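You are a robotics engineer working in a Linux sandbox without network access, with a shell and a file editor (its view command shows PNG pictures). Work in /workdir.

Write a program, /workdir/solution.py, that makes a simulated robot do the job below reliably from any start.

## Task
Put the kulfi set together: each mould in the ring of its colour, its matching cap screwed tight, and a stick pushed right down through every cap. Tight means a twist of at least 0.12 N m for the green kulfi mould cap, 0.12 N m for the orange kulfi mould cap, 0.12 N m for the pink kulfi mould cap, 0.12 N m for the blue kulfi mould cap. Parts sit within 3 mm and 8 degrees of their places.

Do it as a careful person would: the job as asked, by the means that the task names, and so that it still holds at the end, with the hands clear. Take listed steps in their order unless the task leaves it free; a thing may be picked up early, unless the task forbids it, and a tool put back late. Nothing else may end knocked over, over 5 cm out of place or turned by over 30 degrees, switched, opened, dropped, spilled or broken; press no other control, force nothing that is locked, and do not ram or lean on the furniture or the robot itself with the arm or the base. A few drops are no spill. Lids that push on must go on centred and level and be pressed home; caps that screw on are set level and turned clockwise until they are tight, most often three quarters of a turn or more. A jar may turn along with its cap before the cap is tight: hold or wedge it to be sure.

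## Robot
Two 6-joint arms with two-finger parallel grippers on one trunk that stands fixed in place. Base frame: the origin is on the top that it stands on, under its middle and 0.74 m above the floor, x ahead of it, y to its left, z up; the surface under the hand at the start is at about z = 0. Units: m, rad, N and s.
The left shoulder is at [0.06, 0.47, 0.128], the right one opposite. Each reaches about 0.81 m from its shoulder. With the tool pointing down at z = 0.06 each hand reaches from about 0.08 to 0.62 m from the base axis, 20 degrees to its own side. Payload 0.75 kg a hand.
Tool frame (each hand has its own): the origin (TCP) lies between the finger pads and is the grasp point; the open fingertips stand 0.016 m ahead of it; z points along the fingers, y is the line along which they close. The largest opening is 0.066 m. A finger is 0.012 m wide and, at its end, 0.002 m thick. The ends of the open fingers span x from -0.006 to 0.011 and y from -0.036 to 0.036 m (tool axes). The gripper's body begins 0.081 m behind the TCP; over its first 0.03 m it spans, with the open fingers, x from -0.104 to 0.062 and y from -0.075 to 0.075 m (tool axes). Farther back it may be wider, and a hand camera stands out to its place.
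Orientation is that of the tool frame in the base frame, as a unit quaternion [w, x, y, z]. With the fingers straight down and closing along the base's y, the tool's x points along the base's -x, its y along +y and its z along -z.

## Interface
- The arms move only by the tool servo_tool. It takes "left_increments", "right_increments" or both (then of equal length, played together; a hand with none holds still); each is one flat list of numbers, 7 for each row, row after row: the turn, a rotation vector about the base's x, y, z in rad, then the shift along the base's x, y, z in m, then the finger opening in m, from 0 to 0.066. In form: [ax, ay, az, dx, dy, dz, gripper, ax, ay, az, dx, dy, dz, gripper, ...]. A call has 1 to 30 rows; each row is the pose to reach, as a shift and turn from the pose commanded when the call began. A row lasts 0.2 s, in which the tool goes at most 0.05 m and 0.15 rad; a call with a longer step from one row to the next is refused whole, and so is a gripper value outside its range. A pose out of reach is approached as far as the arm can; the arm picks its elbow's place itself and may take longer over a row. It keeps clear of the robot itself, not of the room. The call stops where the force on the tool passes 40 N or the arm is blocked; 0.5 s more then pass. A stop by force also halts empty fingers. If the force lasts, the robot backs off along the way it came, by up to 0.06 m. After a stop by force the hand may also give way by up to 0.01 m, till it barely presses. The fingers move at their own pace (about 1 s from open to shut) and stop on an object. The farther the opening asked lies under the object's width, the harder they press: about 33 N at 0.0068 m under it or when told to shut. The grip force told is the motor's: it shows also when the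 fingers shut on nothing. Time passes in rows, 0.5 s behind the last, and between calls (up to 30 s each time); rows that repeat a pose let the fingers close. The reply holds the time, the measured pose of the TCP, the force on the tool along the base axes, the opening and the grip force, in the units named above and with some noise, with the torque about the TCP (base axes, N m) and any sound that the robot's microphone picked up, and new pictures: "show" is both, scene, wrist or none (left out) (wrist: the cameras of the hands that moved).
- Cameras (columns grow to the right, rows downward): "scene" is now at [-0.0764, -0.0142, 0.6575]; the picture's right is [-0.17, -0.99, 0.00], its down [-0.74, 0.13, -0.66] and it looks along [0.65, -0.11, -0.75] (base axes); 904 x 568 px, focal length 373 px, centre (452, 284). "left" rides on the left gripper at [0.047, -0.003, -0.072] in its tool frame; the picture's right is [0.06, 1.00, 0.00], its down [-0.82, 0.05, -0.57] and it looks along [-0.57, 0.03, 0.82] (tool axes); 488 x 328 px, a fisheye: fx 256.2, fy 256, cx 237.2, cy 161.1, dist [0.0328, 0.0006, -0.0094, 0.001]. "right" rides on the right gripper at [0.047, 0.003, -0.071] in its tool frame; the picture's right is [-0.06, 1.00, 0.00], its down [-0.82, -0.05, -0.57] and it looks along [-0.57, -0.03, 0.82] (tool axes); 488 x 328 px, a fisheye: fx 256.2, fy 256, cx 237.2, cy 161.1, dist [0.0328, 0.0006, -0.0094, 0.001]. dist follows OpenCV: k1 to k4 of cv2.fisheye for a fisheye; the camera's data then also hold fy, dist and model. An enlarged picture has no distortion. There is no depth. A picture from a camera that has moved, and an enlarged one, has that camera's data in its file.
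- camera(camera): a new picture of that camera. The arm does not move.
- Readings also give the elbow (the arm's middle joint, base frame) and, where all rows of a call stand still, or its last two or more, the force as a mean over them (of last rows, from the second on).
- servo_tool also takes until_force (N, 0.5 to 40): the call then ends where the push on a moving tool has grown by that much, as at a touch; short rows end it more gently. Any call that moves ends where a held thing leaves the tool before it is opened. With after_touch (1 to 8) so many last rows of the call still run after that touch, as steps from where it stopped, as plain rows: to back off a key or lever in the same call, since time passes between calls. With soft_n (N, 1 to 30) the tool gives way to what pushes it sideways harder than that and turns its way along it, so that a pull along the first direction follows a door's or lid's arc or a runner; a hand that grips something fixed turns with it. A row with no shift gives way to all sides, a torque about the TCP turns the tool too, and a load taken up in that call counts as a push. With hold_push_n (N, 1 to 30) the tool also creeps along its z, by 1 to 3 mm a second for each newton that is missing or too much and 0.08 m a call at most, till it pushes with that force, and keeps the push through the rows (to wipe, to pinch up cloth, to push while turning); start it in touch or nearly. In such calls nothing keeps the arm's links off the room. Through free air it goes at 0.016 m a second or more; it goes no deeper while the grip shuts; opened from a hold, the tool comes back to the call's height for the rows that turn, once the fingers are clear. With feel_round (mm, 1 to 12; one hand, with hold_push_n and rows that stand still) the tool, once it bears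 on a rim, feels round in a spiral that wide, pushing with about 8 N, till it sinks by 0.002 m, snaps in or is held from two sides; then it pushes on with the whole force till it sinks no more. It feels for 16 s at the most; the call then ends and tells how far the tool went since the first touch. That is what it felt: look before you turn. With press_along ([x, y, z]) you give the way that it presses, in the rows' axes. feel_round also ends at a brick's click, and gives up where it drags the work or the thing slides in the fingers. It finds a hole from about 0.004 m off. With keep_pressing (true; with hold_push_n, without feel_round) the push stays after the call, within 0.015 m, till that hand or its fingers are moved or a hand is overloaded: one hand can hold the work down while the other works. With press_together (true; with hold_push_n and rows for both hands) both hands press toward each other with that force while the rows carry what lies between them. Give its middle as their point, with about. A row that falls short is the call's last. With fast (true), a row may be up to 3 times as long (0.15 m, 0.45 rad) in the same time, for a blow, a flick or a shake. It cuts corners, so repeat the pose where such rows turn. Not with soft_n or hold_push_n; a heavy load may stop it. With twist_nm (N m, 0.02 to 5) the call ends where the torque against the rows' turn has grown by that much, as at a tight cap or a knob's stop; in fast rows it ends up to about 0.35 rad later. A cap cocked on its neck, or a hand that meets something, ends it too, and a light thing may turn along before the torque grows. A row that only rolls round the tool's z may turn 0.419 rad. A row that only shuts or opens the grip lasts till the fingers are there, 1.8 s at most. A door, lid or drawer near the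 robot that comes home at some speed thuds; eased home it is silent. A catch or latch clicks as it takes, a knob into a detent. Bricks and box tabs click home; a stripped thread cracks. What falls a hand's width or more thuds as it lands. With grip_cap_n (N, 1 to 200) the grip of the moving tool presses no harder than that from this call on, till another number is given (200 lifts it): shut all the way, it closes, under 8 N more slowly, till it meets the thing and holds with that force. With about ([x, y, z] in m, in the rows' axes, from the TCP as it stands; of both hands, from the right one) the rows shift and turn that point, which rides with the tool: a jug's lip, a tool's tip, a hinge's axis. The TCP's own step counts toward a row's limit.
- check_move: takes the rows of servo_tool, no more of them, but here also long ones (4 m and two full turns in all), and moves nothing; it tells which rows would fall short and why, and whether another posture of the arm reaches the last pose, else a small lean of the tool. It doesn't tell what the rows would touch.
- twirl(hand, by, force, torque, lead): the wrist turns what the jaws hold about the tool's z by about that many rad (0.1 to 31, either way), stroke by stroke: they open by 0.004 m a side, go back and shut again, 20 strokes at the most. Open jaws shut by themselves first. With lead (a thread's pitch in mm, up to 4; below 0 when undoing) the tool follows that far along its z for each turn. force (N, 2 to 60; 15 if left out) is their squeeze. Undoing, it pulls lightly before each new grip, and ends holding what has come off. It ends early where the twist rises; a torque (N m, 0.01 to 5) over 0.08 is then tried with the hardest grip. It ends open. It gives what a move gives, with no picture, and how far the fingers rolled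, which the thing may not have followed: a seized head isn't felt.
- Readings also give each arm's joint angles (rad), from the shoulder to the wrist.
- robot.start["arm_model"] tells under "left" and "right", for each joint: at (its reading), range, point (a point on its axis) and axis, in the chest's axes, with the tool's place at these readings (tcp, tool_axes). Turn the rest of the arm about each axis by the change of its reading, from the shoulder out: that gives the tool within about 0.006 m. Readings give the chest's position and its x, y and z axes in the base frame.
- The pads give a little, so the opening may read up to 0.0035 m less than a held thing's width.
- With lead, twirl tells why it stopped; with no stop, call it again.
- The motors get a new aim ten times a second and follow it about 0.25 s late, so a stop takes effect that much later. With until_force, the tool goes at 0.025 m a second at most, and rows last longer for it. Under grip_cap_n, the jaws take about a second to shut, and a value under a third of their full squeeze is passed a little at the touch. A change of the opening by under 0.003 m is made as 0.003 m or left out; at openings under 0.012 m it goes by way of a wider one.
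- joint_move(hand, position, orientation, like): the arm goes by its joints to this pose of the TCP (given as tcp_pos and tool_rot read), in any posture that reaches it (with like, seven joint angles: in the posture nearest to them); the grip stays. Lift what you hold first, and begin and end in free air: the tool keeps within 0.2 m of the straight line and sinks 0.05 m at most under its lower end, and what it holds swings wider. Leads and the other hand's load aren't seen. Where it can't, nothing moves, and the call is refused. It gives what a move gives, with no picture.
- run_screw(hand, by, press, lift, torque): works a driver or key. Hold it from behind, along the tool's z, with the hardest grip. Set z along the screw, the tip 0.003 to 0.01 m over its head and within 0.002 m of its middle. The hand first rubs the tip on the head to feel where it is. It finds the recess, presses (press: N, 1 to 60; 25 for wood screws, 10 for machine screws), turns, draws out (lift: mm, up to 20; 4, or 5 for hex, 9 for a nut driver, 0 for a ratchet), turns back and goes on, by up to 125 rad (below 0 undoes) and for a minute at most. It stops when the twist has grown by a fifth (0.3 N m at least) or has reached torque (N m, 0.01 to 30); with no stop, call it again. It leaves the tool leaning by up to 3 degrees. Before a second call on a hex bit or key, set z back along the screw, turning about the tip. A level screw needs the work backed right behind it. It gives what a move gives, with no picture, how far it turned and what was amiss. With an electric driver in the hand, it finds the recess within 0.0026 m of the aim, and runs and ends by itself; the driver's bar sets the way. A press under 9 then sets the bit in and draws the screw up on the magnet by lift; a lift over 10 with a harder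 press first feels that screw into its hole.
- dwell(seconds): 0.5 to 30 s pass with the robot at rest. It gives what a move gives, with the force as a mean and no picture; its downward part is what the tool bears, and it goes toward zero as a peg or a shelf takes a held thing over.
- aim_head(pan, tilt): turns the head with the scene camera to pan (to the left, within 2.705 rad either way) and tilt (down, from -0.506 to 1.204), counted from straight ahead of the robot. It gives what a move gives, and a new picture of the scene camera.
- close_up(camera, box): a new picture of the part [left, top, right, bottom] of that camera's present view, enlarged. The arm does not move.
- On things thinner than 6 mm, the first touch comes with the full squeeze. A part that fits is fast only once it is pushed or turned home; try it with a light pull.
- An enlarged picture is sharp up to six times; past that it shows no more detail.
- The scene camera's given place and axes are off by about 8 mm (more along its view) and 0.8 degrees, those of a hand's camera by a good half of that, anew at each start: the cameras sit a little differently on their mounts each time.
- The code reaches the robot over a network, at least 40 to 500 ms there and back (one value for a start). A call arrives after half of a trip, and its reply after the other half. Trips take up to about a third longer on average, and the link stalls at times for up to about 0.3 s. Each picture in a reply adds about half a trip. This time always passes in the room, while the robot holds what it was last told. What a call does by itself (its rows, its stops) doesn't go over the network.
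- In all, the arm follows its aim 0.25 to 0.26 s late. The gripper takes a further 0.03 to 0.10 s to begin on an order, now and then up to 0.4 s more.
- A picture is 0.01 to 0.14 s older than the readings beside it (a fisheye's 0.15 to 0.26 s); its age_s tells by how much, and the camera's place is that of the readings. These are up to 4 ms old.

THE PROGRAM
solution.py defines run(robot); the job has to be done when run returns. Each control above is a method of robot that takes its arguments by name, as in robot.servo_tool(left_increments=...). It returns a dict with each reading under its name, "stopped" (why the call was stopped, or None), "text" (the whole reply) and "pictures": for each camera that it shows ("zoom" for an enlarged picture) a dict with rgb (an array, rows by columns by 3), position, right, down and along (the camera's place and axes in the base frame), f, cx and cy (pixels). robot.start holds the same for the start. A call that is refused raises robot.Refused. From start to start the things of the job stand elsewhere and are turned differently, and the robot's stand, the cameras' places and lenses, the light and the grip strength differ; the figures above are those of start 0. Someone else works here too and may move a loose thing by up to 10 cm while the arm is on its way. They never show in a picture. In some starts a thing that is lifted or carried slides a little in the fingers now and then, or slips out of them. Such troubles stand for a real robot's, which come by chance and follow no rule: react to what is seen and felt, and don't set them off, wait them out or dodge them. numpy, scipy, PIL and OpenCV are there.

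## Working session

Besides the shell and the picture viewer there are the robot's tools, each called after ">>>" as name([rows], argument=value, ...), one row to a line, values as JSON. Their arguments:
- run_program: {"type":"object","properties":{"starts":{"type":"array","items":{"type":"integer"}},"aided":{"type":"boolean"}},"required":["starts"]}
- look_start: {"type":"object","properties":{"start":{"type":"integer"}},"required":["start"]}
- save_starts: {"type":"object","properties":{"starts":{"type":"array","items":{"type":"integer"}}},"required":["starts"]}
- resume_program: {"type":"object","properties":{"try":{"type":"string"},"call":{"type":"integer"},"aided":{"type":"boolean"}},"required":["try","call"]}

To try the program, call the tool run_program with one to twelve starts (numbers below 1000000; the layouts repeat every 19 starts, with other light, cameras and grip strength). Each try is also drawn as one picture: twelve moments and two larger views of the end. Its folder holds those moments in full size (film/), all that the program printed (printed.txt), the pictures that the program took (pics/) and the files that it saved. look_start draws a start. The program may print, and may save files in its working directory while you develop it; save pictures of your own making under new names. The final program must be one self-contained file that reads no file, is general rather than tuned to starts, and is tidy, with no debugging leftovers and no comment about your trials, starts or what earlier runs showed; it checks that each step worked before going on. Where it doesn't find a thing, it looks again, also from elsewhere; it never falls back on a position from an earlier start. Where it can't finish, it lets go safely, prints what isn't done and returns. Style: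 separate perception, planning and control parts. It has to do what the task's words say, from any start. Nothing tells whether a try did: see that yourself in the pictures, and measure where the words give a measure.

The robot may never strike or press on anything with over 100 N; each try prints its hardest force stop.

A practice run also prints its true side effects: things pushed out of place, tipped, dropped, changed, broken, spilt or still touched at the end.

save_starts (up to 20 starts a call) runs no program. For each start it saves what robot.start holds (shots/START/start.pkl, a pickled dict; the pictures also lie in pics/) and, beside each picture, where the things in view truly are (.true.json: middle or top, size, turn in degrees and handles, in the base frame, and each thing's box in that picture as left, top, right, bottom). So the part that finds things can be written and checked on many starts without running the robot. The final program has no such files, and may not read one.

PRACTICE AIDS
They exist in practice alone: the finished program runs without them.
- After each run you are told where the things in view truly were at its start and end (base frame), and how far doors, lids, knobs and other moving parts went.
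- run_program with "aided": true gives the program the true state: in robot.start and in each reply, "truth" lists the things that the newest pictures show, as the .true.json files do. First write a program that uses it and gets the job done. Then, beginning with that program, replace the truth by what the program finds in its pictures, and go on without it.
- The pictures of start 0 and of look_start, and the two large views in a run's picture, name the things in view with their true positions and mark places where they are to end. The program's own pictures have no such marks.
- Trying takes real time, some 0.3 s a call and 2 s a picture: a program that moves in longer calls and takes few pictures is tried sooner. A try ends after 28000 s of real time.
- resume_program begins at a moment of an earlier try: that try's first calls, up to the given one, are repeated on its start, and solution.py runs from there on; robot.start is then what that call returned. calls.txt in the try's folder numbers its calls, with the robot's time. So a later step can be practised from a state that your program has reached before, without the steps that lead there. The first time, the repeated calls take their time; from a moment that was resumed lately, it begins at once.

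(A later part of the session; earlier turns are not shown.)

>>> run_program(starts=[63,65,66,56,19,21,23,29,30,32,35,36], aided=true)

```text
start 63: the program ran to its end; ended at 1565 s after 810 calls; force stops 0; side effects: kulfi blue cap is still touched; picture: runs/027_start63/film.png
truly, at the start (base frame, m): kulfi stand middle [0.38, -0.125, 0.034], turned 66.0 degrees; green kulfi mould middle [0.354, -0.351, 0.051], turned -78.0 degrees; kulfi stick middle [0.181, -0.031, 0.079], turned -93.0 degrees; orange kulfi mould middle [0.377, 0.158, 0.051], turned -64.0 degrees; kulfi stick middle [0.179, -0.067, 0.079], turned -93.0 degrees; pink kulfi mould middle [0.406, 0.25, 0.051], turned -111.0 degrees; kulfi stick middle [0.178, -0.102, 0.079], turned -93.0 degrees; blue kulfi mould middle [0.351, -0.473, 0.051], turned -63.0 degrees; kulfi stick middle [0.176, -0.138, 0.079], turned -93.0 degrees; green kulfi mould cap middle [0.171, 0.115, 0.01], turned -134.0 degrees; orange kulfi mould cap middle [0.197, -0.454, 0.01], turned -11.0 degrees; pink kulfi mould cap middle [0.126, -0.221, 0.01], turned 178.0 degrees; blue kulfi mould cap middle [0.261, 0.174, 0.01], turned -139.0 degrees; stick block middle [0.177, -0.083, 0.018], turned -93.0 degrees; leaflet middle [0.614, -0.1, 0.133], turned -90.0 degrees
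truly, at the end (base frame, m): kulfi stand middle [0.363, -0.144, 0.034], turned 65.0 degrees; green kulfi mould middle [0.285, 0.004, 0.051], turned -115.0 degrees; kulfi stick middle [0.181, -0.031, 0.079], turned -93.0 degrees; orange kulfi mould middle [0.153, 0.085, 0.022], turned 27.0 degrees; kulfi stick middle [0.179, -0.067, 0.079], turned -93.0 degrees; pink kulfi mould middle [0.379, -0.106, 0.061], turned 110.0 degrees; kulfi stick middle [0.178, -0.102, 0.079], turned -93.0 degrees; blue kulfi mould middle [0.3, -0.429, 0.245], turned -106.0 degrees; kulfi stick middle [0.176, -0.138, 0.079], turned -93.0 degrees; green kulfi mould cap middle [0.285, 0.004, 0.107], turned -153.0 degrees; orange kulfi mould cap middle [0.182, 0.037, 0.027], turned -157.0 degrees; pink kulfi mould cap middle [0.379, -0.106, 0.111], turned 176.0 degrees; blue kulfi mould cap middle [0.284, -0.432, 0.299], turned -63.0 degrees
.......................................................................................................................................................................................................................................................................................................................................................................................................................................................................................................................................................................................................................................................................................................................................................................................................................................................................................................................................................................................................................................................................................................................................................................................................................................................................................................................................................................................................................................................................................................................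............................................................................................................................................................................................................................................................................................................................................................................................................................................................................................................................................................................................................................................................................................................................................................................................................................................................................................................................................................................................................................................................................

start 65: the program ran to its end; ended at 1522 s after 877 calls; force stops 3, the hardest at 53 N; side effects: kulfi block tipped; kulfi blue cap is still touched; picture: runs/027_start65/film.png
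truly, at the start (base frame, m): kulfi stand middle [0.429, -0.084, 0.034], turned -108.0 degrees; green kulfi mould middle [0.332, -0.343, 0.051], turned -67.0 degrees; kulfi stick middle [0.26, 0.016, 0.079], turned -117.0 degrees; orange kulfi mould middle [0.376, 0.159, 0.051], turned -101.0 degrees; kulfi stick middle [0.243, -0.016, 0.079], turned -117.0 degrees; pink kulfi mould middle [0.427, 0.244, 0.051], turned -59.0 degrees; kulfi stick middle [0.227, -0.048, 0.079], turned -117.0 degrees; blue kulfi mould middle [0.387, -0.432, 0.051], turned -93.0 degrees; kulfi stick middle [0.21, -0.08, 0.079], turned -117.0 degrees; green kulfi mould cap middle [0.178, 0.117, 0.01], turned 172.0 degrees; orange kulfi mould cap middle [0.294, -0.442, 0.01], turned 59.0 degrees; pink kulfi mould cap middle [0.213, -0.17, 0.01], turned 139.0 degrees; blue kulfi mould cap middle [0.152, 0.275, 0.01], turned 175.0 degrees; stick block middle [0.234, -0.03, 0.018], turned -117.0 degrees; leaflet middle [0.657, -0.099, 0.133], turned -90.0 degrees
truly, at the end (base frame, m): kulfi stand middle [0.416, -0.073, 0.034], turned -102.0 degrees; green kulfi mould middle [0.44, 0.046, 0.061], turned 86.0 degrees; kulfi stick middle [0.171, 0.111, 0.02], turned -125.0 degrees; orange kulfi mould middle [0.425, -0.034, 0.061], turned -87.0 degrees; kulfi stick middle [0.157, 0.077, 0.021], turned -124.0 degrees; pink kulfi mould middle [0.407, -0.113, 0.061], turned 169.0 degrees; kulfi stick middle [0.138, 0.048, 0.021], turned -122.0 degrees; blue kulfi mould middle [0.39, -0.19, 0.061], turned -103.0 degrees; kulfi stick middle [0.116, 0.014, 0.02], turned -118.0 degrees; green kulfi mould cap middle [0.179, 0.119, 0.01], turned 172.0 degrees; orange kulfi mould cap middle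 [0.287, -0.428, 0.313], turned -39.0 degrees; pink kulfi mould cap middle [0.217, -0.161, 0.01], turned 138.0 degrees; blue kulfi mould cap middle [0.29, -0.427, 0.293], turned -15.0 degrees
................................................................................................................................................................................................................................................................................................................................................................................................................................................................................................................................................................................................................................................................................................................................................................................................................................................................................................................................................................................................................................................................................................................................................................................................................................................................................................................................................................................................................................................................................................................................................................................................................................................................................................................................................................................................................................................................................................................................................................................................................................................................................................................................................................................................................................................................................................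...................................................................................................................................................................................................................................................................................................

start 66: the program ran to its end; ended at 1513 s after 764 calls; force stops 0; side effects: kulfi pink is still touched; picture: runs/027_start66/film.png
truly, at the start (base frame, m): kulfi stand middle [0.344, -0.114, 0.034], turned -97.0 degrees; green kulfi mould middle [0.326, -0.342, 0.051], turned -80.0 degrees; kulfi stick middle [0.219, -0.148, 0.079], turned -92.0 degrees; orange kulfi mould middle [0.411, 0.158, 0.051], turned -113.0 degrees; kulfi stick middle [0.218, -0.184, 0.079], turned -92.0 degrees; pink kulfi mould middle [0.386, 0.284, 0.051], turned -102.0 degrees; kulfi stick middle [0.217, -0.22, 0.079], turned -92.0 degrees; blue kulfi mould middle [0.4, -0.41, 0.051], turned -97.0 degrees; kulfi stick middle [0.216, -0.256, 0.079], turned -92.0 degrees; green kulfi mould cap middle [0.152, 0.148, 0.01], turned -155.0 degrees; orange kulfi mould cap middle [0.314, -0.47, 0.01], turned 28.0 degrees; pink kulfi mould cap middle [0.084, -0.23, 0.01], turned -87.0 degrees; blue kulfi mould cap middle [0.312, 0.212, 0.01], turned -107.0 degrees; stick block middle [0.215, -0.2, 0.018], turned -92.0 degrees; leaflet middle [0.573, -0.233, 0.133], turned -98.0 degrees
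truly, at the end (base frame, m): kulfi stand middle [0.344, -0.114, 0.034], turned -97.0 degrees; green kulfi mould middle [0.167, 0.025, 0.022], turned 15.0 degrees; kulfi stick middle [0.22, -0.149, 0.078], turned -91.0 degrees; orange kulfi mould middle [0.349, -0.073, 0.061], turned -153.0 degrees; kulfi stick middle [0.214, -0.184, 0.079], turned -92.0 degrees; pink kulfi mould middle [0.283, 0.429, 0.297], turned 87.0 degrees; kulfi stick middle [0.213, -0.22, 0.079], turned -92.0 degrees; blue kulfi mould middle [0.331, -0.233, 0.061], turned -150.0 degrees; kulfi stick middle [0.212, -0.256, 0.079], turned -92.0 degrees; green kulfi mould cap middle [0.181, -0.029, 0.026], turned 15.0 degrees; orange kulfi mould cap middle [0.349, -0.073, 0.111], turned -118.0 degrees; pink kulfi mould cap middle [0.339, 0.423, 0.294], turned 86.0 degrees; blue kulfi mould cap middle [0.312, 0.212, 0.01], turned -107.0 degrees; stick block middle [0.215, -0.2, 0.018], turned -92.0 degrees; leaflet middle [0.573, -0.233, 0.133], turned -98.0 degrees
..............................................................................................................................................................................................................................................................................................................................................................................................................................................................................................................................................................................................................................................................................................................................................................................................................................................................................................................................................................................................................................................................................................................................................................................................................................................................................................................................................................................................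.....................................................................................................................................................................................................................................................................................................................................................................................................................................................................................................................................................................................................................................................................................................................................................................................................................................................................................................................................................................................................................................................................................................................................................................................................

start 56: the program ran to its end; ended at 1526 s after 795 calls; force stops 0; side effects: none; picture: runs/027_start56/film.png
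truly, at the start (base frame, m): kulfi stand middle [0.276, -0.062, 0.034], turned -93.0 degrees; green kulfi mould middle [0.323, -0.296, 0.051], turned -115.0 degrees; kulfi stick middle [0.159, 0.005, 0.079], turned -107.0 degrees; orange kulfi mould middle [0.339, 0.172, 0.051], turned -111.0 degrees; kulfi stick middle [0.149, -0.029, 0.079], turned -107.0 degrees; pink kulfi mould middle [0.36, 0.301, 0.051], turned -97.0 degrees; kulfi stick middle [0.139, -0.064, 0.079], turned -107.0 degrees; blue kulfi mould middle [0.441, -0.385, 0.051], turned -123.0 degrees; kulfi stick middle [0.128, -0.098, 0.079], turned -107.0 degrees; green kulfi mould cap middle [0.102, 0.095, 0.01], turned 93.0 degrees; orange kulfi mould cap middle [0.244, -0.305, 0.01], turned 103.0 degrees; pink kulfi mould cap middle [0.138, -0.19, 0.01], turned -8.0 degrees; blue kulfi mould cap middle [0.175, 0.264, 0.01], turned -17.0 degrees; stick block middle [0.142, -0.044, 0.018], turned -107.0 degrees; leaflet middle [0.553, -0.016, 0.133], turned -91.0 degrees
truly, at the end (base frame, m): kulfi stand middle [0.276, -0.062, 0.034], turned -93.0 degrees; green kulfi mould middle [0.284, 0.058, 0.061], turned -172.0 degrees; kulfi stick middle [0.159, 0.005, 0.079], turned -107.0 degrees; orange kulfi mould middle [0.106, 0.106, 0.023], turned -157.0 degrees; kulfi stick middle [0.149, -0.029, 0.079], turned -107.0 degrees; pink kulfi mould middle [0.273, -0.101, 0.061], turned -107.0 degrees; kulfi stick middle [0.139, -0.064, 0.079], turned -107.0 degrees; blue kulfi mould middle [0.268, -0.183, 0.061], turned -76.0 degrees; kulfi stick middle [0.128, -0.098, 0.079], turned -107.0 degrees; green kulfi mould cap middle [0.284, 0.058, 0.111], turned 79.0 degrees; orange kulfi mould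 cap middle [0.097, 0.161, 0.025], turned -179.0 degrees; pink kulfi mould cap middle [0.273, -0.101, 0.111], turned 19.0 degrees; blue kulfi mould cap middle [0.175, 0.264, 0.01], turned -17.0 degrees; stick block middle [0.142, -0.044, 0.018], turned -107.0 degrees; leaflet middle [0.553, -0.016, 0.133], turned -91.0 degrees
.......................................................................................................................................................................................................................................................................................................................................................................................................................................................................................................................................................................................................................................................................................................................................................................................................................................................................................................................................................................................................................................................................................................................................................................................................................................................................................................................................................................................................................................................................................................................................................................................................................................................................................................................................................................................................................................................................................................................................................................................................................................................................................................................................................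............................................................................................................................................................................................................................................................................................................................................................................................................................................

start 19: the program ran to its end; ended at 1491 s after 802 calls; force stops 0; side effects: none; picture: runs/027_start19/film.png
truly, at the start (base frame, m): kulfi stand middle [0.326, -0.035, 0.034], turned 87.0 degrees; green kulfi mould middle [0.336, -0.267, 0.051], turned -89.0 degrees; kulfi stick middle [0.198, -0.005, 0.079], turned -121.0 degrees; orange kulfi mould middle [0.353, 0.212, 0.051], turned -120.0 degrees; kulfi stick middle [0.179, -0.036, 0.079], turned -121.0 degrees; pink kulfi mould middle [0.487, 0.19, 0.051], turned -51.0 degrees; kulfi stick middle [0.16, -0.066, 0.079], turned -121.0 degrees; blue kulfi mould middle [0.36, -0.387, 0.051], turned -52.0 degrees; kulfi stick middle [0.142, -0.097, 0.079], turned -121.0 degrees; green kulfi mould cap middle [0.209, 0.149, 0.01], turned 156.0 degrees; orange kulfi mould cap middle [0.276, -0.441, 0.01], turned 9.0 degrees; pink kulfi mould cap middle [0.158, -0.196, 0.01], turned 125.0 degrees; blue kulfi mould cap middle [0.287, 0.306, 0.01], turned 172.0 degrees; leaflet middle [0.531, -0.152, 0.133], turned -94.0 degrees; stick block middle [0.169, -0.049, 0.018], turned -121.0 degrees
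truly, at the end (base frame, m): kulfi stand middle [0.327, -0.035, 0.034], turned 87.0 degrees; green kulfi mould middle [0.149, 0.105, 0.023], turned 107.0 degrees; kulfi stick middle [0.198, -0.005, 0.079], turned -121.0 degrees; orange kulfi mould middle [0.323, -0.074, 0.061], turned -93.0 degrees; kulfi stick middle [0.179, -0.036, 0.079], turned -121.0 degrees; pink kulfi mould middle [0.073, -0.14, 0.023], turned 0.0 degrees; kulfi stick middle [0.16, -0.066, 0.079], turned -121.0 degrees; blue kulfi mould middle [0.332, 0.087, 0.061], turned -109.0 degrees; kulfi stick middle [0.142, -0.097, 0.079], turned -121.0 degrees; green kulfi mould cap middle [0.096, 0.087, 0.025], turned 117.0 degrees; orange kulfi mould cap middle [0.323, -0.074, 0.111], turned 86.0 degrees; pink kulfi mould cap middle [0.072, -0.196, 0.025], turned 176.0 degrees; blue kulfi mould cap middle [0.332, 0.244, 0.01], turned 177.0 degrees; leaflet middle [0.531, -0.152, 0.133], turned -94.0 degrees
............................................................................................................................................................................................................................................................................................................................................................................................................................................................................................................................................................................................................................................................................................................................................................................................................................................................................................................................................................................................................................................................................................................................................................................................................................................................................................................................................................................................................................................................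.......................................................................................................................................................................................................................................................................................................................................................................................................................................................................................................................................................................................................................................................................................................................................................................................................................................................................................................................................................................................................................................................................................................................................

start 21: the program ran to its end; ended at 1597 s after 985 calls; force stops 0; side effects: kulfi blue is still touched; picture: runs/027_start21/film.png
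truly, at the start (base frame, m): kulfi stand middle [0.371, -0.021, 0.034], turned -96.0 degrees; green kulfi mould middle [0.426, -0.244, 0.051], turned -86.0 degrees; kulfi stick middle [0.22, 0.079, 0.079], turned -111.0 degrees; orange kulfi mould middle [0.458, 0.256, 0.051], turned -107.0 degrees; kulfi stick middle [0.208, 0.046, 0.079], turned -111.0 degrees; pink kulfi mould middle [0.429, 0.377, 0.051], turned -113.0 degrees; kulfi stick middle [0.195, 0.012, 0.079], turned -111.0 degrees; blue kulfi mould middle [0.53, -0.324, 0.051], turned -72.0 degrees; kulfi stick middle [0.182, -0.022, 0.079], turned -111.0 degrees; green kulfi mould cap middle [0.348, 0.298, 0.01], turned -105.0 degrees; orange kulfi mould cap middle [0.233, -0.311, 0.01], turned -48.0 degrees; pink kulfi mould cap middle [0.338, -0.331, 0.01], turned -16.0 degrees; blue kulfi mould cap middle [0.261, 0.352, 0.01], turned -168.0 degrees; stick block middle [0.2, 0.031, 0.018], turned -111.0 degrees; leaflet middle [0.614, -0.048, 0.133], turned -104.0 degrees
truly, at the end (base frame, m): kulfi stand middle [0.371, -0.022, 0.034], turned -96.0 degrees; green kulfi mould middle [0.384, 0.099, 0.061], turned 40.0 degrees; kulfi stick middle [0.22, 0.079, 0.079], turned -111.0 degrees; orange kulfi mould middle [0.376, 0.018, 0.061], turned -94.0 degrees; kulfi stick middle [0.208, 0.046, 0.079], turned -111.0 degrees; pink kulfi mould middle [0.102, 0.143, 0.022], turned 2.0 degrees; kulfi stick middle [0.195, 0.012, 0.079], turned -111.0 degrees; blue kulfi mould middle [0.268, 0.44, 0.295], turned 116.0 degrees; kulfi stick middle [0.182, -0.022, 0.079], turned -111.0 degrees; green kulfi mould cap middle [0.384, 0.099, 0.111], turned 163.0 degrees; orange kulfi mould cap middle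 [0.376, 0.018, 0.111], turned 167.0 degrees; pink kulfi mould cap middle [0.113, 0.088, 0.025], turned 13.0 degrees; blue kulfi mould cap middle [0.321, 0.432, 0.313], turned -108.0 degrees
.................................................................................................................................................................................................................................................................................................................................................................................................................................................................................................................................................................................................................................................................................................................................................................................................................................................................................................................................................................................................................................................................................................................................................................................................................................................................................................................................................................................................................................................................................................................................................................................................................................................................................................................................................................................................................................................................................................................................................................................................................................................................................................................................................................................................................................................................................................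..................................................................................................................................................................................................................................................................................................

start 23: the program ran to its end; ended at 1616 s after 887 calls; force stops 0; side effects: kulfi green is still touched; picture: runs/027_start23/film.png
truly, at the start (base frame, m): kulfi stand middle [0.392, -0.071, 0.034], turned -74.0 degrees; green kulfi mould middle [0.483, -0.316, 0.051], turned -87.0 degrees; kulfi stick middle [0.184, 0.02, 0.079], turned -74.0 degrees; orange kulfi mould middle [0.37, 0.183, 0.051], turned -112.0 degrees; kulfi stick middle [0.194, -0.015, 0.079], turned -74.0 degrees; pink kulfi mould middle [0.441, 0.325, 0.051], turned -109.0 degrees; kulfi stick middle [0.204, -0.049, 0.079], turned -74.0 degrees; blue kulfi mould middle [0.405, -0.342, 0.051], turned -116.0 degrees; kulfi stick middle [0.214, -0.084, 0.079], turned -74.0 degrees; green kulfi mould cap middle [0.15, 0.154, 0.01], turned 162.0 degrees; orange kulfi mould cap middle [0.336, -0.488, 0.01], turned -67.0 degrees; pink kulfi mould cap middle [0.236, -0.379, 0.01], turned 59.0 degrees; blue kulfi mould cap middle [0.265, 0.339, 0.01], turned 111.0 degrees; stick block middle [0.196, -0.031, 0.018], turned -74.0 degrees; leaflet middle [0.648, 0.018, 0.133], turned -85.0 degrees
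truly, at the end (base frame, m): kulfi stand middle [0.392, -0.071, 0.034], turned -74.0 degrees; green kulfi mould middle [0.28, -0.432, 0.291], turned 88.0 degrees; kulfi stick middle [0.103, 0.019, 0.078], turned -55.0 degrees; orange kulfi mould middle [0.239, -0.019, 0.022], turned -104.0 degrees; kulfi stick middle [0.095, -0.017, 0.078], turned -91.0 degrees; pink kulfi mould middle [0.08, -0.168, 0.065], turned 1.0 degrees; kulfi stick middle [0.1, -0.048, 0.079], turned -74.0 degrees; blue kulfi mould middle [0.424, -0.186, 0.061], turned -124.0 degrees; kulfi stick middle [0.424, -0.186, 0.087], turned -104.0 degrees; green kulfi mould cap middle [0.335, -0.424, 0.298], turned 97.0 degrees; orange kulfi mould cap middle [0.183, -0.017, 0.026], turned -90.0 degrees; pink kulfi mould cap middle [0.068, -0.153, 0.012], turned -162.0 degrees; blue kulfi mould cap middle [0.424, -0.186, 0.111], turned -82.0 degrees
........................................................................................................................................................................................................................................................................................................................................................................................................................................................................................................................................................................................................................................................................................................................................................................................................................................................................................................................................................................................................................................................................................................................................................................................................................................................................................................................................................................................................................................................................................................................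...........................................................................................................................................................................................................................................................................................................................................................................................................................................................................................................................................................................................................................................................................................................................................................................................................................................................................................................................................................................................................................................................................

start 29: the program ran to its end; ended at 1482 s after 934 calls; force stops 0; side effects: kulfi pink is still touched; picture: runs/027_start29/film.png
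truly, at the start (base frame, m): kulfi stand middle [0.295, -0.119, 0.034], turned -89.0 degrees; green kulfi mould middle [0.432, -0.286, 0.051], turned -57.0 degrees; kulfi stick middle [0.19, -0.03, 0.079], turned -92.0 degrees; orange kulfi mould middle [0.403, 0.158, 0.051], turned -115.0 degrees; kulfi stick middle [0.188, -0.066, 0.079], turned -92.0 degrees; pink kulfi mould middle [0.358, 0.272, 0.051], turned -81.0 degrees; kulfi stick middle [0.187, -0.102, 0.079], turned -92.0 degrees; blue kulfi mould middle [0.408, -0.389, 0.051], turned -78.0 degrees; kulfi stick middle [0.186, -0.138, 0.079], turned -92.0 degrees; green kulfi mould cap middle [0.169, 0.135, 0.01], turned 94.0 degrees; orange kulfi mould cap middle [0.21, -0.46, 0.01], turned 178.0 degrees; pink kulfi mould cap middle [0.171, -0.304, 0.01], turned -154.0 degrees; blue kulfi mould cap middle [0.14, 0.254, 0.01], turned -16.0 degrees; stick block middle [0.186, -0.082, 0.018], turned -92.0 degrees; leaflet middle [0.6, 0.004, 0.133], turned -92.0 degrees
truly, at the end (base frame, m): kulfi stand middle [0.295, -0.119, 0.034], turned -89.0 degrees; green kulfi mould middle [0.121, 0.074, 0.022], turned -162.0 degrees; kulfi stick middle [0.188, -0.043, 0.079], turned -91.0 degrees; orange kulfi mould middle [0.293, -0.079, 0.061], turned -145.0 degrees; kulfi stick middle [0.187, -0.078, 0.079], turned -91.0 degrees; pink kulfi mould middle [0.283, 0.433, 0.298], turned 78.0 degrees; kulfi stick middle [0.185, -0.115, 0.078], turned -91.0 degrees; blue kulfi mould middle [0.296, -0.24, 0.061], turned 38.0 degrees; kulfi stick middle [0.188, -0.149, 0.079], turned -91.0 degrees; green kulfi mould cap middle [0.141, 0.022, 0.027], turned -135.0 degrees; orange kulfi mould cap middle [0.21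, -0.46, 0.01], turned 178.0 degrees; pink kulfi mould cap middle [0.338, 0.423, 0.299], turned 55.0 degrees; blue kulfi mould cap middle [0.14, 0.254, 0.01], turned -16.0 degrees
............................................................................................................................................................................................................................................................................................................................................................................................................................................................................................................................................................................................................................................................................................................................................................................................................................................................................................................................................................................................................................................................................................................................................................................................................................................................................................................................................................................................................................................................................................................................................................................................................................................................................................................................................................................................................................................................................................................................................................................................................................................................................................................................................................................................................................................................................................................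.......................................................................................................................................................................................................................................................................................

start 30: the program ran to its end; ended at 1525 s after 979 calls; force stops 0; side effects: none; picture: runs/027_start30/film.png
truly, at the start (base frame, m): kulfi stand middle [0.346, -0.108, 0.034], turned -99.0 degrees; green kulfi mould middle [0.379, -0.336, 0.051], turned -90.0 degrees; kulfi stick middle [0.162, -0.021, 0.079], turned -94.0 degrees; orange kulfi mould middle [0.428, 0.138, 0.051], turned -59.0 degrees; kulfi stick middle [0.16, -0.057, 0.079], turned -94.0 degrees; pink kulfi mould middle [0.389, 0.214, 0.051], turned -101.0 degrees; kulfi stick middle [0.158, -0.093, 0.079], turned -94.0 degrees; blue kulfi mould middle [0.384, -0.444, 0.051], turned -51.0 degrees; kulfi stick middle [0.155, -0.129, 0.079], turned -94.0 degrees; green kulfi mould cap middle [0.268, 0.12, 0.01], turned -92.0 degrees; orange kulfi mould cap middle [0.253, -0.452, 0.01], turned 101.0 degrees; pink kulfi mould cap middle [0.208, -0.324, 0.01], turned 136.0 degrees; blue kulfi mould cap middle [0.23, 0.318, 0.01], turned -52.0 degrees; stick block middle [0.157, -0.073, 0.018], turned -94.0 degrees; leaflet middle [0.567, -0.138, 0.133], turned -92.0 degrees
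truly, at the end (base frame, m): kulfi stand middle [0.346, -0.108, 0.034], turned -99.0 degrees; green kulfi mould middle [0.085, -0.105, 0.022], turned 152.0 degrees; kulfi stick middle [0.162, -0.022, 0.079], turned -94.0 degrees; orange kulfi mould middle [0.352, -0.066, 0.061], turned -117.0 degrees; kulfi stick middle [0.16, -0.058, 0.079], turned -94.0 degrees; pink kulfi mould middle [0.296, 0.185, 0.022], turned 118.0 degrees; kulfi stick middle [0.158, -0.093, 0.079], turned -94.0 degrees; blue kulfi mould middle [0.118, 0.118, 0.022], turned -166.0 degrees; kulfi stick middle [0.352, -0.067, 0.087], turned -22.0 degrees; green kulfi mould cap middle [0.1, -0.051, 0.025], turned -25.0 degrees; orange kulfi mould cap middle [0.352, -0.066, 0.111], turned 69.0 degrees; pink kulfi mould cap middle [0.245, 0.161, 0.026], turned 104.0 degrees; blue kulfi mould cap middle [0.129, 0.063, 0.025], turned -166.0 degrees
........................................................................................................................................................................................................................................................................................................................................................................................................................................................................................................................................................................................................................................................................................................................................................................................................................................................................................................................................................................................................................................................................................................................................................................................................................................................................................................................................................................................................................................................................................................................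...........................................................................................................................................................................................................................................................................................................................................................................................................................................................................................................................................................................................................................................................................................................................................................................................................................................................................................................................................................................................................................................................................

start 32: the program ran to its end; ended at 1517 s after 892 calls; force stops 1, the hardest at 45 N; side effects: kulfi pink is still touched; picture: runs/027_start32/film.png
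truly, at the start (base frame, m): kulfi stand middle [0.339, -0.061, 0.034], turned -76.0 degrees; green kulfi mould middle [0.347, -0.289, 0.051], turned -89.0 degrees; kulfi stick middle [0.176, 0.008, 0.079], turned -103.0 degrees; orange kulfi mould middle [0.408, 0.168, 0.051], turned -73.0 degrees; kulfi stick middle [0.168, -0.027, 0.079], turned -103.0 degrees; pink kulfi mould middle [0.412, 0.305, 0.051], turned -62.0 degrees; kulfi stick middle [0.16, -0.062, 0.079], turned -103.0 degrees; blue kulfi mould middle [0.463, -0.375, 0.051], turned -74.0 degrees; kulfi stick middle [0.152, -0.097, 0.079], turned -103.0 degrees; green kulfi mould cap middle [0.125, 0.165, 0.01], turned -68.0 degrees; orange kulfi mould cap middle [0.312, -0.526, 0.01], turned 158.0 degrees; pink kulfi mould cap middle [0.118, -0.264, 0.01], turned -115.0 degrees; blue kulfi mould cap middle [0.231, 0.277, 0.01], turned 22.0 degrees; stick block middle [0.162, -0.042, 0.018], turned -103.0 degrees; leaflet middle [0.58, -0.057, 0.133], turned -86.0 degrees
truly, at the end (base frame, m): kulfi stand middle [0.339, -0.061, 0.034], turned -76.0 degrees; green kulfi mould middle [0.05, 0.085, 0.023], turned 23.0 degrees; kulfi stick middle [0.178, 0.012, 0.078], turned -102.0 degrees; orange kulfi mould middle [0.14, 0.19, 0.022], turned -165.0 degrees; kulfi stick middle [0.169, -0.026, 0.079], turned -103.0 degrees; pink kulfi mould middle [0.28, 0.434, 0.303], turned 41.0 degrees; kulfi stick middle [0.161, -0.061, 0.079], turned -102.0 degrees; blue kulfi mould middle [0.265, -0.163, 0.022], turned 153.0 degrees; kulfi stick middle [0.154, -0.094, 0.078], turned -103.0 degrees; green kulfi mould cap middle [0.1, -0.071, 0.01], turned 158.0 degrees; orange kulfi mould cap middle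 [0.157, 0.136, 0.026], turned 7.0 degrees; pink kulfi mould cap middle [0.335, 0.424, 0.298], turned 91.0 degrees; blue kulfi mould cap middle [0.227, -0.204, 0.027], turned 127.0 degrees
...................................................................................................................................................................................................................................................................................................................................................................................................................................................................................................................................................................................................................................................................................................................................................................................................................................................................................................................................................................................................................................................................................................................................................................................................................................................................................................................................................................................................................................................................................................................................................................................................................................................................................................................................................................................................................................................................................................................................................................................................................................................................................................................................................................................................................................................................................................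................................................................................................................................................................................................................................................................................................

start 35: the program ran to its end; ended at 1530 s after 985 calls; force stops 0; side effects: kulfi orange is still touched; picture: runs/027_start35/film.png
truly, at the start (base frame, m): kulfi stand middle [0.362, -0.053, 0.034], turned -93.0 degrees; green kulfi mould middle [0.382, -0.298, 0.051], turned -103.0 degrees; kulfi stick middle [0.235, -0.057, 0.079], turned -108.0 degrees; orange kulfi mould middle [0.495, 0.184, 0.051], turned -111.0 degrees; kulfi stick middle [0.224, -0.092, 0.079], turned -108.0 degrees; pink kulfi mould middle [0.433, 0.33, 0.051], turned -64.0 degrees; kulfi stick middle [0.212, -0.126, 0.079], turned -108.0 degrees; blue kulfi mould middle [0.457, -0.382, 0.051], turned -93.0 degrees; kulfi stick middle [0.201, -0.16, 0.079], turned -108.0 degrees; green kulfi mould cap middle [0.235, 0.159, 0.01], turned 74.0 degrees; orange kulfi mould cap middle [0.389, -0.457, 0.01], turned -103.0 degrees; pink kulfi mould cap middle [0.159, -0.36, 0.01], turned -116.0 degrees; blue kulfi mould cap middle [0.18, 0.255, 0.01], turned -16.0 degrees; stick block middle [0.217, -0.106, 0.018], turned -108.0 degrees; leaflet middle [0.579, -0.101, 0.133], turned -81.0 degrees
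truly, at the end (base frame, m): kulfi stand middle [0.362, -0.053, 0.034], turned -93.0 degrees; green kulfi mould middle [0.142, -0.021, 0.022], turned 123.0 degrees; kulfi stick middle [0.235, -0.057, 0.079], turned -108.0 degrees; orange kulfi mould middle [0.293, 0.431, 0.306], turned 69.0 degrees; kulfi stick middle [0.224, -0.092, 0.079], turned -108.0 degrees; pink kulfi mould middle [0.36, -0.093, 0.061], turned 12.0 degrees; kulfi stick middle [0.212, -0.126, 0.079], turned -108.0 degrees; blue kulfi mould middle [0.356, -0.172, 0.061], turned -110.0 degrees; kulfi stick middle [0.201, -0.16, 0.079], turned -108.0 degrees; green kulfi mould cap middle [0.178, 0.022, 0.027], turned 133.0 degrees; orange kulfi mould cap middle [0.239, 0.439, 0.293], turned -98.0 degrees; pink kulfi mould cap middle [0.159, -0.36, 0.01], turned -116.0 degrees; blue kulfi mould cap middle [0.18, 0.255, 0.01], turned -16.0 degrees; stick block middle [0.217, -0.106, 0.018], turned -108.0 degrees
.......................................................................................................................................................................................................................................................................................................................................................................................................................................................................................................................................................................................................................................................................................................................................................................................................................................................................................................................................................................................................................................................................................................................................................................................................................................................................................................................................................................................................................................................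............................................................................................................................................................................................................................................................................................................................................................................................................................................................................................................................................................................................................................................................................................................................................................................................................................................................................................................................................................................................................................................................................................................................................

start 36: the program ran to its end; ended at 1507 s after 974 calls; force stops 0; side effects: kulfi pink is still touched; picture: runs/027_start36/film.png
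truly, at the start (base frame, m): kulfi stand middle [0.377, -0.054, 0.034], turned -100.0 degrees; green kulfi mould middle [0.395, -0.29, 0.051], turned -121.0 degrees; kulfi stick middle [0.226, -0.028, 0.079], turned -92.0 degrees; orange kulfi mould middle [0.451, 0.215, 0.051], turned -122.0 degrees; kulfi stick middle [0.225, -0.064, 0.079], turned -92.0 degrees; pink kulfi mould middle [0.419, 0.295, 0.051], turned -103.0 degrees; kulfi stick middle [0.224, -0.1, 0.079], turned -92.0 degrees; blue kulfi mould middle [0.443, -0.381, 0.051], turned -54.0 degrees; kulfi stick middle [0.223, -0.136, 0.079], turned -92.0 degrees; green kulfi mould cap middle [0.245, 0.212, 0.01], turned -104.0 degrees; orange kulfi mould cap middle [0.183, -0.374, 0.01], turned -136.0 degrees; pink kulfi mould cap middle [0.232, -0.209, 0.01], turned -46.0 degrees; blue kulfi mould cap middle [0.313, 0.292, 0.01], turned -15.0 degrees; stick block middle [0.223, -0.08, 0.018], turned -92.0 degrees; leaflet middle [0.625, -0.102, 0.133], turned -80.0 degrees
truly, at the end (base frame, m): kulfi stand middle [0.377, -0.054, 0.034], turned -100.0 degrees; green kulfi mould middle [0.142, 0.07, 0.023], turned 174.0 degrees; kulfi stick middle [0.226, -0.028, 0.079], turned -92.0 degrees; orange kulfi mould middle [0.383, -0.016, 0.061], turned 172.0 degrees; kulfi stick middle [0.222, -0.063, 0.079], turned -92.0 degrees; pink kulfi mould middle [0.286, 0.43, 0.311], turned -158.0 degrees; kulfi stick middle [0.224, -0.1, 0.079], turned -92.0 degrees; blue kulfi mould middle [0.357, -0.173, 0.061], turned -132.0 degrees; kulfi stick middle [0.223, -0.136, 0.079], turned -92.0 degrees; green kulfi mould cap middle [0.152, 0.125, 0.025], turned 177.0 degrees; orange kulfi mould cap middle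 [0.183, -0.374, 0.01], turned -136.0 degrees; pink kulfi mould cap middle [0.247, 0.439, 0.272], turned -72.0 degrees; blue kulfi mould cap middle [0.313, 0.292, 0.01], turned -15.0 degrees
.................................................................................................................................................................................................................................................................................................................................................................................................................................................................................................................................................................................................................................................................................................................................................................................................................................................................................................................................................................................................................................................................................................................................................................................................................................................................................................................................................................................................................................................................................................................................................................................................................................................................................................................................................................................................................................................................................................................................................................................................................................................................................................................................................................................................................................................................................................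..................................................................................................................................................................................................................................................................................................
```

```bash
cd /workdir; F='^\s*$|^\.\.\.|headopening|  stack |checkpoint|  stand |parts \[|released|in hand'; grep -vE "$F" runs/027_start56/printed.txt | awk '/DO fit_cap/{p=1} p' | grep -vE " see " | cut -c1-170 | head -60
```

```text
#274 ==== DO fit_cap green t 518.3 real 2174
#283 grasped left green cap pad [ 1.3  0.  11.4] lean (0.2, 0.2) gap 0.0508 q [-1.47  0.28  1.95 -0.    0.91  0.19] lead [-1.6 -8.1  0.4 -5.3 -5.  -2.2] est [-3.1 -1.5 -2
#291   ring green OK shift [ 0.7 -0.3 -0.1] sup 0.153 48.0 48 0.0
#291   mouth miss [ 0.2 -1.9 36.6] true (array([ 0., -1., 99.]), 1, 0)
#291 (setback in) fit_cap above ['fit_cap', 'start_cap', 'set_cap', 'above']
Setback: the green cap has tipped in the fingers
#291 withdraw
#300 ==== DO fit_cap green t 566.5 real 2431
#304   ring green OK shift [ 0.5 -0.2 -0.1] sup 0.153 48.0 48 0.0
#304   mouth miss [-0.6 -1.5 34.9] true (array([-1., -1., 98.]), 1, 0)
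#311   ring green OK shift [ 0.6 -0.3  0.1] sup 0.163 48.0 48 0.0
#311   mouth miss [ 1.1 -2.4  7.5] true (array([ 1., -2., 70.]), 1, 0)
#317   trim 0.4
#318   sink 15.4 z 124.2 xy [278.5  58.9] q6 -2.80 F [-1.5  2.5  0.8] T [0.03 0.01 0.  ] gap 0.0508 tip [278.9  56.4 105.8]
#320   ring green OK shift [ 0.5 -0.4  0.4] sup 0.153 48.0 48 0.0
#320   mouth miss [-0.1 -1.5 -5.8] true (array([ 0., -1., 56.]), 1, 1)
#330   trim 1.0
#331   sink 16.1 z 134.7 xy [280.1  56.1] q6 -2.79 F [-2.4  4.6  4. ] T [ 0.09 -0.07  0.06] gap 0.0358 tip 
#332   press 14 z 134.5 xy [280.1  56. ] q6 -2.79 F [-1.5  2.8 11.7] T [ 0.03 -0.12 -0.02] gap 0.0358
#335 twisted green cap (14,) False z 132.0 xy [281.1  54.7] q6 2.79 F [-2.4  4.5 -2.1] T [-0.03 -0.08 -0.02] gap 0.0358
#341   trim 0.8
#342   sink 11.0 z 131.9 xy [280.   55.4] q6 -2.79 F [-1.2  1.8  4. ] T [-0.08  0.05 -0.02] gap 0.0358 tip 
#344   press 29 z 131.6 xy [280.   55.4] q6 -2.79 F [ 1.4 -0.1 28.6] T [ 0.04  0.2  -0.02] gap 0.036
#347 twisted green cap (29, 0.16) False z 129.9 xy [292.8  57.7] q6 2.79 F [-2.1  3.   0.9] T [-0.06  0.02 -0.02] gap 0.0358
#355   trim 0.5
#356   sink 14.6 z 130.0 xy [278.8  56.3] q6 -2.79 F [-2.7  4.2  0.8] T [-0.04 -0.05 -0.01] gap 0.0358 tip 
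#358   press 29 z 129.7 xy [278.8  56. ] q6 -2.79 F [ 0.5  0.8 29.3] T [-0.06  0.04 -0.07] gap 0.0358
   # 359 servo_tool ['stopped in row 3 (left hand): the torque grew by the amount asked; the commanded pose is now the measured one']
#359 twisted green cap (29, 0.16) True z 130.0 xy [280.9  55.2] q6 -2.51 F [-0.4 -0.3  2. ] T [-0.03  0.05 -0.05] gap 0.0358
#363   trim 1.0
#364   sink 15.0 z 129.9 xy [279.5  56.4] q6 -2.79 F [-2.5  4.7  0. ] T [-0.04 -0.08  0.02] gap 0.0358 tip 
#367   press 29 z 129.5 xy [279.5  56.1] q6 -2.79 F [ 1.3 -0.9 28.5] T [-0.03 -0.09 -0.06] gap 0.0358
   # 368 servo_tool ['stopped in row 3 (left hand): the torque grew by the amount asked; the commanded pose is now the measured one']
#368 twisted green cap (29, 0.16) True z 129.9 xy [279.   56.1] q6 -2.75 F [-0.5 -0.1  1.4] T [-0.03  0.04 -0.06] gap 0.0358
#374 ==== DO fit_cap orange t 712.6 real 3211
#383 grasped right orange cap pad [ 0.7  0.  11.3] lean (-0.3, 0.1) gap 0.0503 q [ 0.73 -0.08  2.45  0.    0.77  1.94] lead [ 1.  -4.2 -1.3 -0.  -2.  -3.5] est [ 0.1 -7.7
#391   ring orange OK shift [-0.6  0.   1.2] sup 0.255 48.0 48 0.0
#391   mouth miss [ 1.4  1.7 34.3] true (array([ 2.,  2., 98.]), 0, 0)
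#395   ring orange OK shift [-0.5  0.   1.3] sup 0.276 48.0 48 0.0
#395   mouth miss [0.4 1.4 5.2] true (array([ 0.,  0., 67.]), 0, 0)
#396   trim 0.5
#397   sink 12.8 z 123.9 xy [272.1 -24.1] q6 -2.80 F [-2.1 -5.5  5.2] T [ 0.08  0.02 -0.03] gap 0.0503 tip [273.4 -22.3 107. ]
#399   ring orange OK shift [-0.8  0.2  1.2] sup 0.261 44.0 48 4.0
#399   mouth miss [ 1.8  1.7 -5.4] true (array([ 0.,  0., 56.]), 0, 0)
#400   sink -12.0 z 126.6 xy [273.  -22.5] q6 -2.80 F [3.7 6.2 0.9] T [-0.03 -0.03 -0.01] gap 0.0501 tip [275.2 -19.8 110.7]
#400 (setback in) fit_cap above ['fit_cap', 'start_cap', 'set_cap', 'above']
Setback: the orange cap has tipped in the fingers
#400 withdraw
#410 ==== DO fit_mould orange t 775.2 real 3497
#410 LET GO orange cap
#413 releasing orange cap [140.2 128.5  40.7] tilt 30.1 z 56.9 xy [138.9 120.6] q6 0.01 F [ 0.3 -0.2  2.6] T [0.1  0.01 0.05] gap 0.0493
#433 grasped left orange mould pad [ 3.8 -0.   0.7] lean (90.1, 0.2) gap 0.0438 q [-1.31  0.05  2.22 -0.06  0.76  0.45] lead [ 5.6 -6.8 -3.  -0.1 -1.3 -1.3] est [ 3.8 -6.
#436 handover
#436 put_down [ 41.3 120.   17.6]
#445 releasing orange mould [ 40.8 118.1  19.2] tilt 84.5 z 29.4 xy [104.9 118.1] q6 -1.38 F [-3.  -2.2  8. ] T [-0.2   0.04  0.13] gap 0.043
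#457 grasped left orange mould pad [ 2.3 -0.  -0.6] lean (-89.9, 0.0) gap 0.0413 q [-1.5   0.2   2.06  0.08  0.88  1.6 ] lead [ 3.  -6.7 -5.4  2.   4.1 -0.7] est [ 6.9 -6
#460 handover
#474 (setback in) fit_mould grasp ['fit_mould', 'seat_mould', 'fetch', 'pass_on', 'hand_over', 'grasp']
Setback: the fingers missed the orange mould
#474 withdraw
```

```bash
cd /workdir; cat > /tmp/a.py <<'EOF'
import re,glob,numpy as np
np.set_printoptions(suppress=True,precision=1,linewidth=200)
A=lambda s:np.array(s.replace(',',' ').split(),float)
rows=[]
for d in sorted(glob.glob('/workdir/runs/027_start*')):
    txt=open(d+'/printed.txt').read().split('\n'); clean=None; seen=set(); hist=[]
    for i,l in enumerate(txt):
        m=re.search(r'in hand (\w+) (\w+) cap pad \[([^\]]*)\] lean \(([^)]*)\)',l)
        if m:
            cur=(A(m[3]),A(m[4])); col=m[2]
            if 'mouth miss' not in txt[i+2]: clean=cur; hist=[]
            else:
                mm=re.search(r'miss \[([^\]]*)\] true \(array\(\[([^\]]*)\]\), (\d+), (\d+)',txt[i+2]); r=re.search(r'(OK|NO) shift \[([^\]]*)\] sup ([\d.]+)',txt[i+1])
                if mm and 40<A(mm[2])[2]<110:
                    hist.append(1)
                    if len(hist)<=3: rows.append((d[-2:],col,len(hist),cur[0]-clean[0],cur[1]-clean[1],A(mm[1]),A(mm[2]),int(mm[3]),r[1],A(r[2]),float(r[3])))
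for k in (1,2,3):
    R=[r for r in rows if r[2]==k]; e=np.array([r[5][:2]-r[6][:2] for r in R]); 
    print(k,len(R),'miss err rms',np.sqrt((e**2).mean(0)),'max',np.abs(e).max(0),'dpad rms',np.sqrt(np.mean([r[3]**2 for r in R],0)),'dlean rms',np.sqrt(np.mean([r[4]**2 for r in R],0)),'NO',sum(r[8]=='NO' for r in R),'min sup',min(r[10] for r in R))
for r in rows[:45]: print(*r)
EOF
python /tmp/a.py
```

```text
1 48 miss err rms [0.9 0.8] max [2.4 1.8] dpad rms [1.2 0.2 0.7] dlean rms [3.6 0.6] NO 0 min sup 0.153
2 39 miss err rms [1.  0.7] max [2.5 1.9] dpad rms [2.2 0.1 0.9] dlean rms [5.8 0.9] NO 0 min sup 0.159
3 39 miss err rms [1.7 1.4] max [4.8 3.4] dpad rms [4.5 0.3 1.9] dlean rms [12.7  1.2] NO 0 min sup 0.127
19 green 1 [ 2.2  0.1 -0.6] [-6.9  0.2] [ 0.7  1.9 34.9] [ 1.  1. 98.] 0 OK [0.5 0.4 0.5] 0.285
19 green 1 [-0.3 -0.1 -0.2] [ 1.  -0.5] [-0.   2.9 36.7] [  1.   3. 100.] 1 OK [0.3 0.2 0.1] 0.281
19 green 2 [ 1.6 -0.1 -0.7] [-5.2 -0.4] [ 2.8 -0.4  6.4] [ 3. -1. 70.] 0 OK [0.2 0.1 0.6] 0.249
19 green 3 [ 4.   0.  -1.7] [-12.3  -0.5] [ 1.4  1.3 -4.9] [ 1.  1. 56.] 2 OK [0.1 0.2 0.2] 0.235
19 orange 1 [ 3.   0.1 -0.5] [-10.9  -0.5] [-0.4  2.  33. ] [-1.  2. 95.] 0 OK [0.5 0.2 0.7] 0.335
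19 orange 1 [-0.3  0.  -0.2] [1.3 0.2] [ 1.1  2.2 33.9] [ 1.  3. 97.] 0 OK [0.1 0.3 0.6] 0.335
19 orange 2 [-0.4  0.  -0.1] [1.2 0.4] [0.8 0.5 5.9] [ 1.  1. 69.] 0 OK [0.2 0.3 0.8] 0.303
19 orange 3 [ 0.5  0.1 -0.1] [-1.8  0.3] [ 1.2  0.7 -7.1] [ 1.  1. 57.] 1 OK [0.4 0.4 1.2] 0.244
19 pink 1 [ 1.1 -0.2 -0.1] [-4.1 -0.2] [ 1.1  1.6 30.7] [ 1.  2. 94.] 1 OK [0.2 0.5 1. ] 0.286
19 pink 1 [-0.2  0.  -0.1] [0.5 0.2] [ 3.5  1.3 32.3] [ 4.  2. 96.] 0 OK [0.6 0.2 0.8] 0.27
19 pink 2 [ 1.8  0.  -1. ] [-4.2  0.6] [1.5 1.3 9.1] [ 1.  1. 72.] 1 OK [0.2 0.3 0.7] 0.261
19 pink 3 [ 4.4  0.  -2.2] [-11.1   0.6] [ 1.6  2.4 -4.9] [ 0.  1. 57.] 1 OK [0.2 0.5 0.9] 0.274
21 green 1 [-0.2  0.1  0.2] [-0.3  1.1] [ 0.8  1.5 32.8] [ 2.  0. 97.] 0 OK [ 0.  -0.2  0.9] 0.205
21 green 2 [-0.1  0.1  0.2] [-0.6  1.1] [-0.2 -0.1  6.2] [ 1. -1. 70.] 0 OK [-0.1 -0.4  0.6] 0.188
21 green 3 [ 2.1  0.  -0.8] [-12.2   1.1] [ 0.1 -1.1 -5. ] [ 1. -3. 58.] 6 OK [ 0.1 -0.4  1.1] 0.191
21 orange 1 [-0.1  0.2  0.3] [-0.5  1. ] [ 0.6  2.4 32. ] [ 1.  2. 96.] 1 OK [ 0.6 -0.7  1. ] 0.178
21 orange 2 [-0.2  0.2  0.4] [-0.3  1.2] [-1.   0.3  6.2] [ 0. -1. 71.] 0 OK [ 0.2 -0.4  1.1] 0.182
21 orange 3 [-0.6  0.3  0. ] [-6.1  1. ] [ 0.2 -0.3 -6.4] [ 1. -3. 58.] 7 OK [ 0.  -0.5  1.4] 0.178
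21 pink 1 [ 2.4  0.2 -0.7] [-6.6 -0.1] [ 0.7  3.7 35.1] [ 0.  3. 97.] 1 OK [-0.3  0.1  0.4] 0.296
21 pink 1 [-0.1  0.   0. ] [ 0.4 -0.1] [ 2.2  1.9 33.2] [ 3.  2. 96.] 0 OK [-0.2 -0.2  0.1] 0.312
21 pink 2 [ 2.9  0.1 -1. ] [-7.9 -0.6] [2.1 2.4 7.4] [ 2.  1. 70.] 1 OK [-0.5 -0.2  0.8] 0.292
21 pink 3 [ 5.2  0.3 -2. ] [-12.2  -0.9] [ 2.1  1.6 -5.2] [ 0.  0. 56.] 0 OK [-0.4  0.1  0.8] 0.274
21 blue 1 [-0.4 -0.1 -0.1] [ 1.3 -0.6] [-0.4  0.2 36.8] [ 2.  1. 99.] 1 OK [-0.3 -0.  -0.3] 0.391
21 blue 2 [-0.5 -0.1  0. ] [ 1.6 -0.5] [0.5 1.  6. ] [ 3.  2. 69.] 1 OK [-0.1 -0.2 -0.2] 0.375
21 blue 3 [ 5.2  0.4 -2.9] [-14.1  -1.2] [ 4.3  2.8 -3.1] [ 2.  2. 56.] 3 OK [-0.1 -0.2 -0.2] 0.341
23 green 1 [ 3.3 -0.2 -1.2] [-9.3  0. ] [ 2.3 -2.2 34.8] [ 2. -1. 98.] 0 OK [-0.  -0.4  1.1] 0.183
23 green 1 [ 3.6 -0.3 -1.5] [-9.7 -0.2] [ 3.8 -2.1 35. ] [ 3. -1. 98.] 0 OK [-0. -0.  1.] 0.18
23 green 1 [-0.1  0.2 -0.1] [0.5 1. ] [ 1.7  0.3 33.7] [ 2.  0. 98.] 0 OK [ 0.1 -0.4  1.5] 0.182
23 green 2 [ 4.2 -0.2 -1.7] [-11.8   1.1] [ 2.  -1.9  6. ] [ 1.  0. 69.] 0 OK [ 0.1 -0.4  1.3] 0.169
23 green 3 [ 6.5 -0.4 -2.9] [-18.1   1.2] [ 1.2 -2.  -5.3] [ 1.  0. 57.] 1 OK [ 0.3 -0.5  1.9] 0.168
23 orange 1 [-0.2  0.1  0.1] [0.6 0.1] [-0.9  1.7 33.8] [ 0.  3. 97.] 0 OK [ 0.3 -0.2  0.3] 0.621
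23 orange 2 [0.  0.2 0.2] [-0.8  0.4] [-0.3  0.7  7.5] [ 1.  1. 71.] 1 OK [0.2 0.1 0.4] 0.614
23 orange 3 [ 3.1  0.5 -0.1] [-12.4  -0.5] [ 1.1  1.4 -6.5] [ 0.  0. 56.] 0 OK [0.3 0.1 0.2] 0.585
23 pink 1 [-0.1 -0.1  0.2] [-0.2 -0.2] [ 1.3  0.9 34.6] [ 2.  1. 98.] 1 OK [ 0.1 -0.  -0.1] 0.877
23 pink 2 [-0.2 -0.1  0.3] [-0.3 -0.4] [ 0.7 -0.3  5.5] [ 2.  0. 69.] 1 OK [ 0.1 -0.1  0.2] 0.722
23 pink 3 [ 2.1 -0.1 -2.8] [-10.1  -0.7] [ 2.   0.5 -5.3] [ 1.  0. 56.] 2 OK [ 0.2 -0.   0.1] 0.66
23 blue 1 [-0.3 -0.1  0. ] [ 1.1 -0.5] [-1.4  1.5 34.5] [-1.  2. 98.] 1 OK [-0.1  0.2  0.1] 0.742
23 blue 2 [ 0.3 -0.2  0. ] [-1.4 -1. ] [0.6 0.7 7.6] [ 1.  1. 71.] 0 OK [-0.1 -0.1  0. ] 0.554
23 blue 3 [ 2.2  0.  -1.3] [-10.1  -0.7] [ 1.3  0.4 -5.1] [ 3.  2. 56.] 3 OK [-0.1 -0.1  0.2] 0.504
29 green 1 [0.1 0.2 0. ] [-0.4  1.4] [ 0.   0.6 32.2] [ 1. -1. 97.] 1 OK [-0.1 -0.7  1.4] 0.179
29 green 2 [ 5.2  0.2 -1.8] [-13.5   1.5] [-0.5 -3.3  9.7] [ 0. -2. 72.] 1 OK [ 0.  -0.4  1.6] 0.167
29 green 3 [ 6.4  0.2 -2.4] [-17.5   1.6] [ 0.5 -2.5 -4.8] [ 1. -1. 56.] 2 OK [-0.2 -0.3  1.5] 0.175
29 pink 1 [ 0.  -0.1 -0.1] [ 0.2 -0.6] [-0.7 -0.  33.4] [ 0.  0. 96.] 0 OK [-0.1 -0.2  0.1] 0.439
29 pink 2 [-0.2 -0.1 -0.1] [ 0.7 -0.6] [-0.2 -0.7  6.5] [ 1. -1. 70.] 0 OK [ 0.3 -0.   0.5] 0.356
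29 pink 3 [ 3.7 -0.2 -1.7] [-7.6 -1. ] [ 1.9  0.9 -5.1] [ 1.  1. 56.] 2 OK [ 0.3 -0.   0.9] 0.305
```

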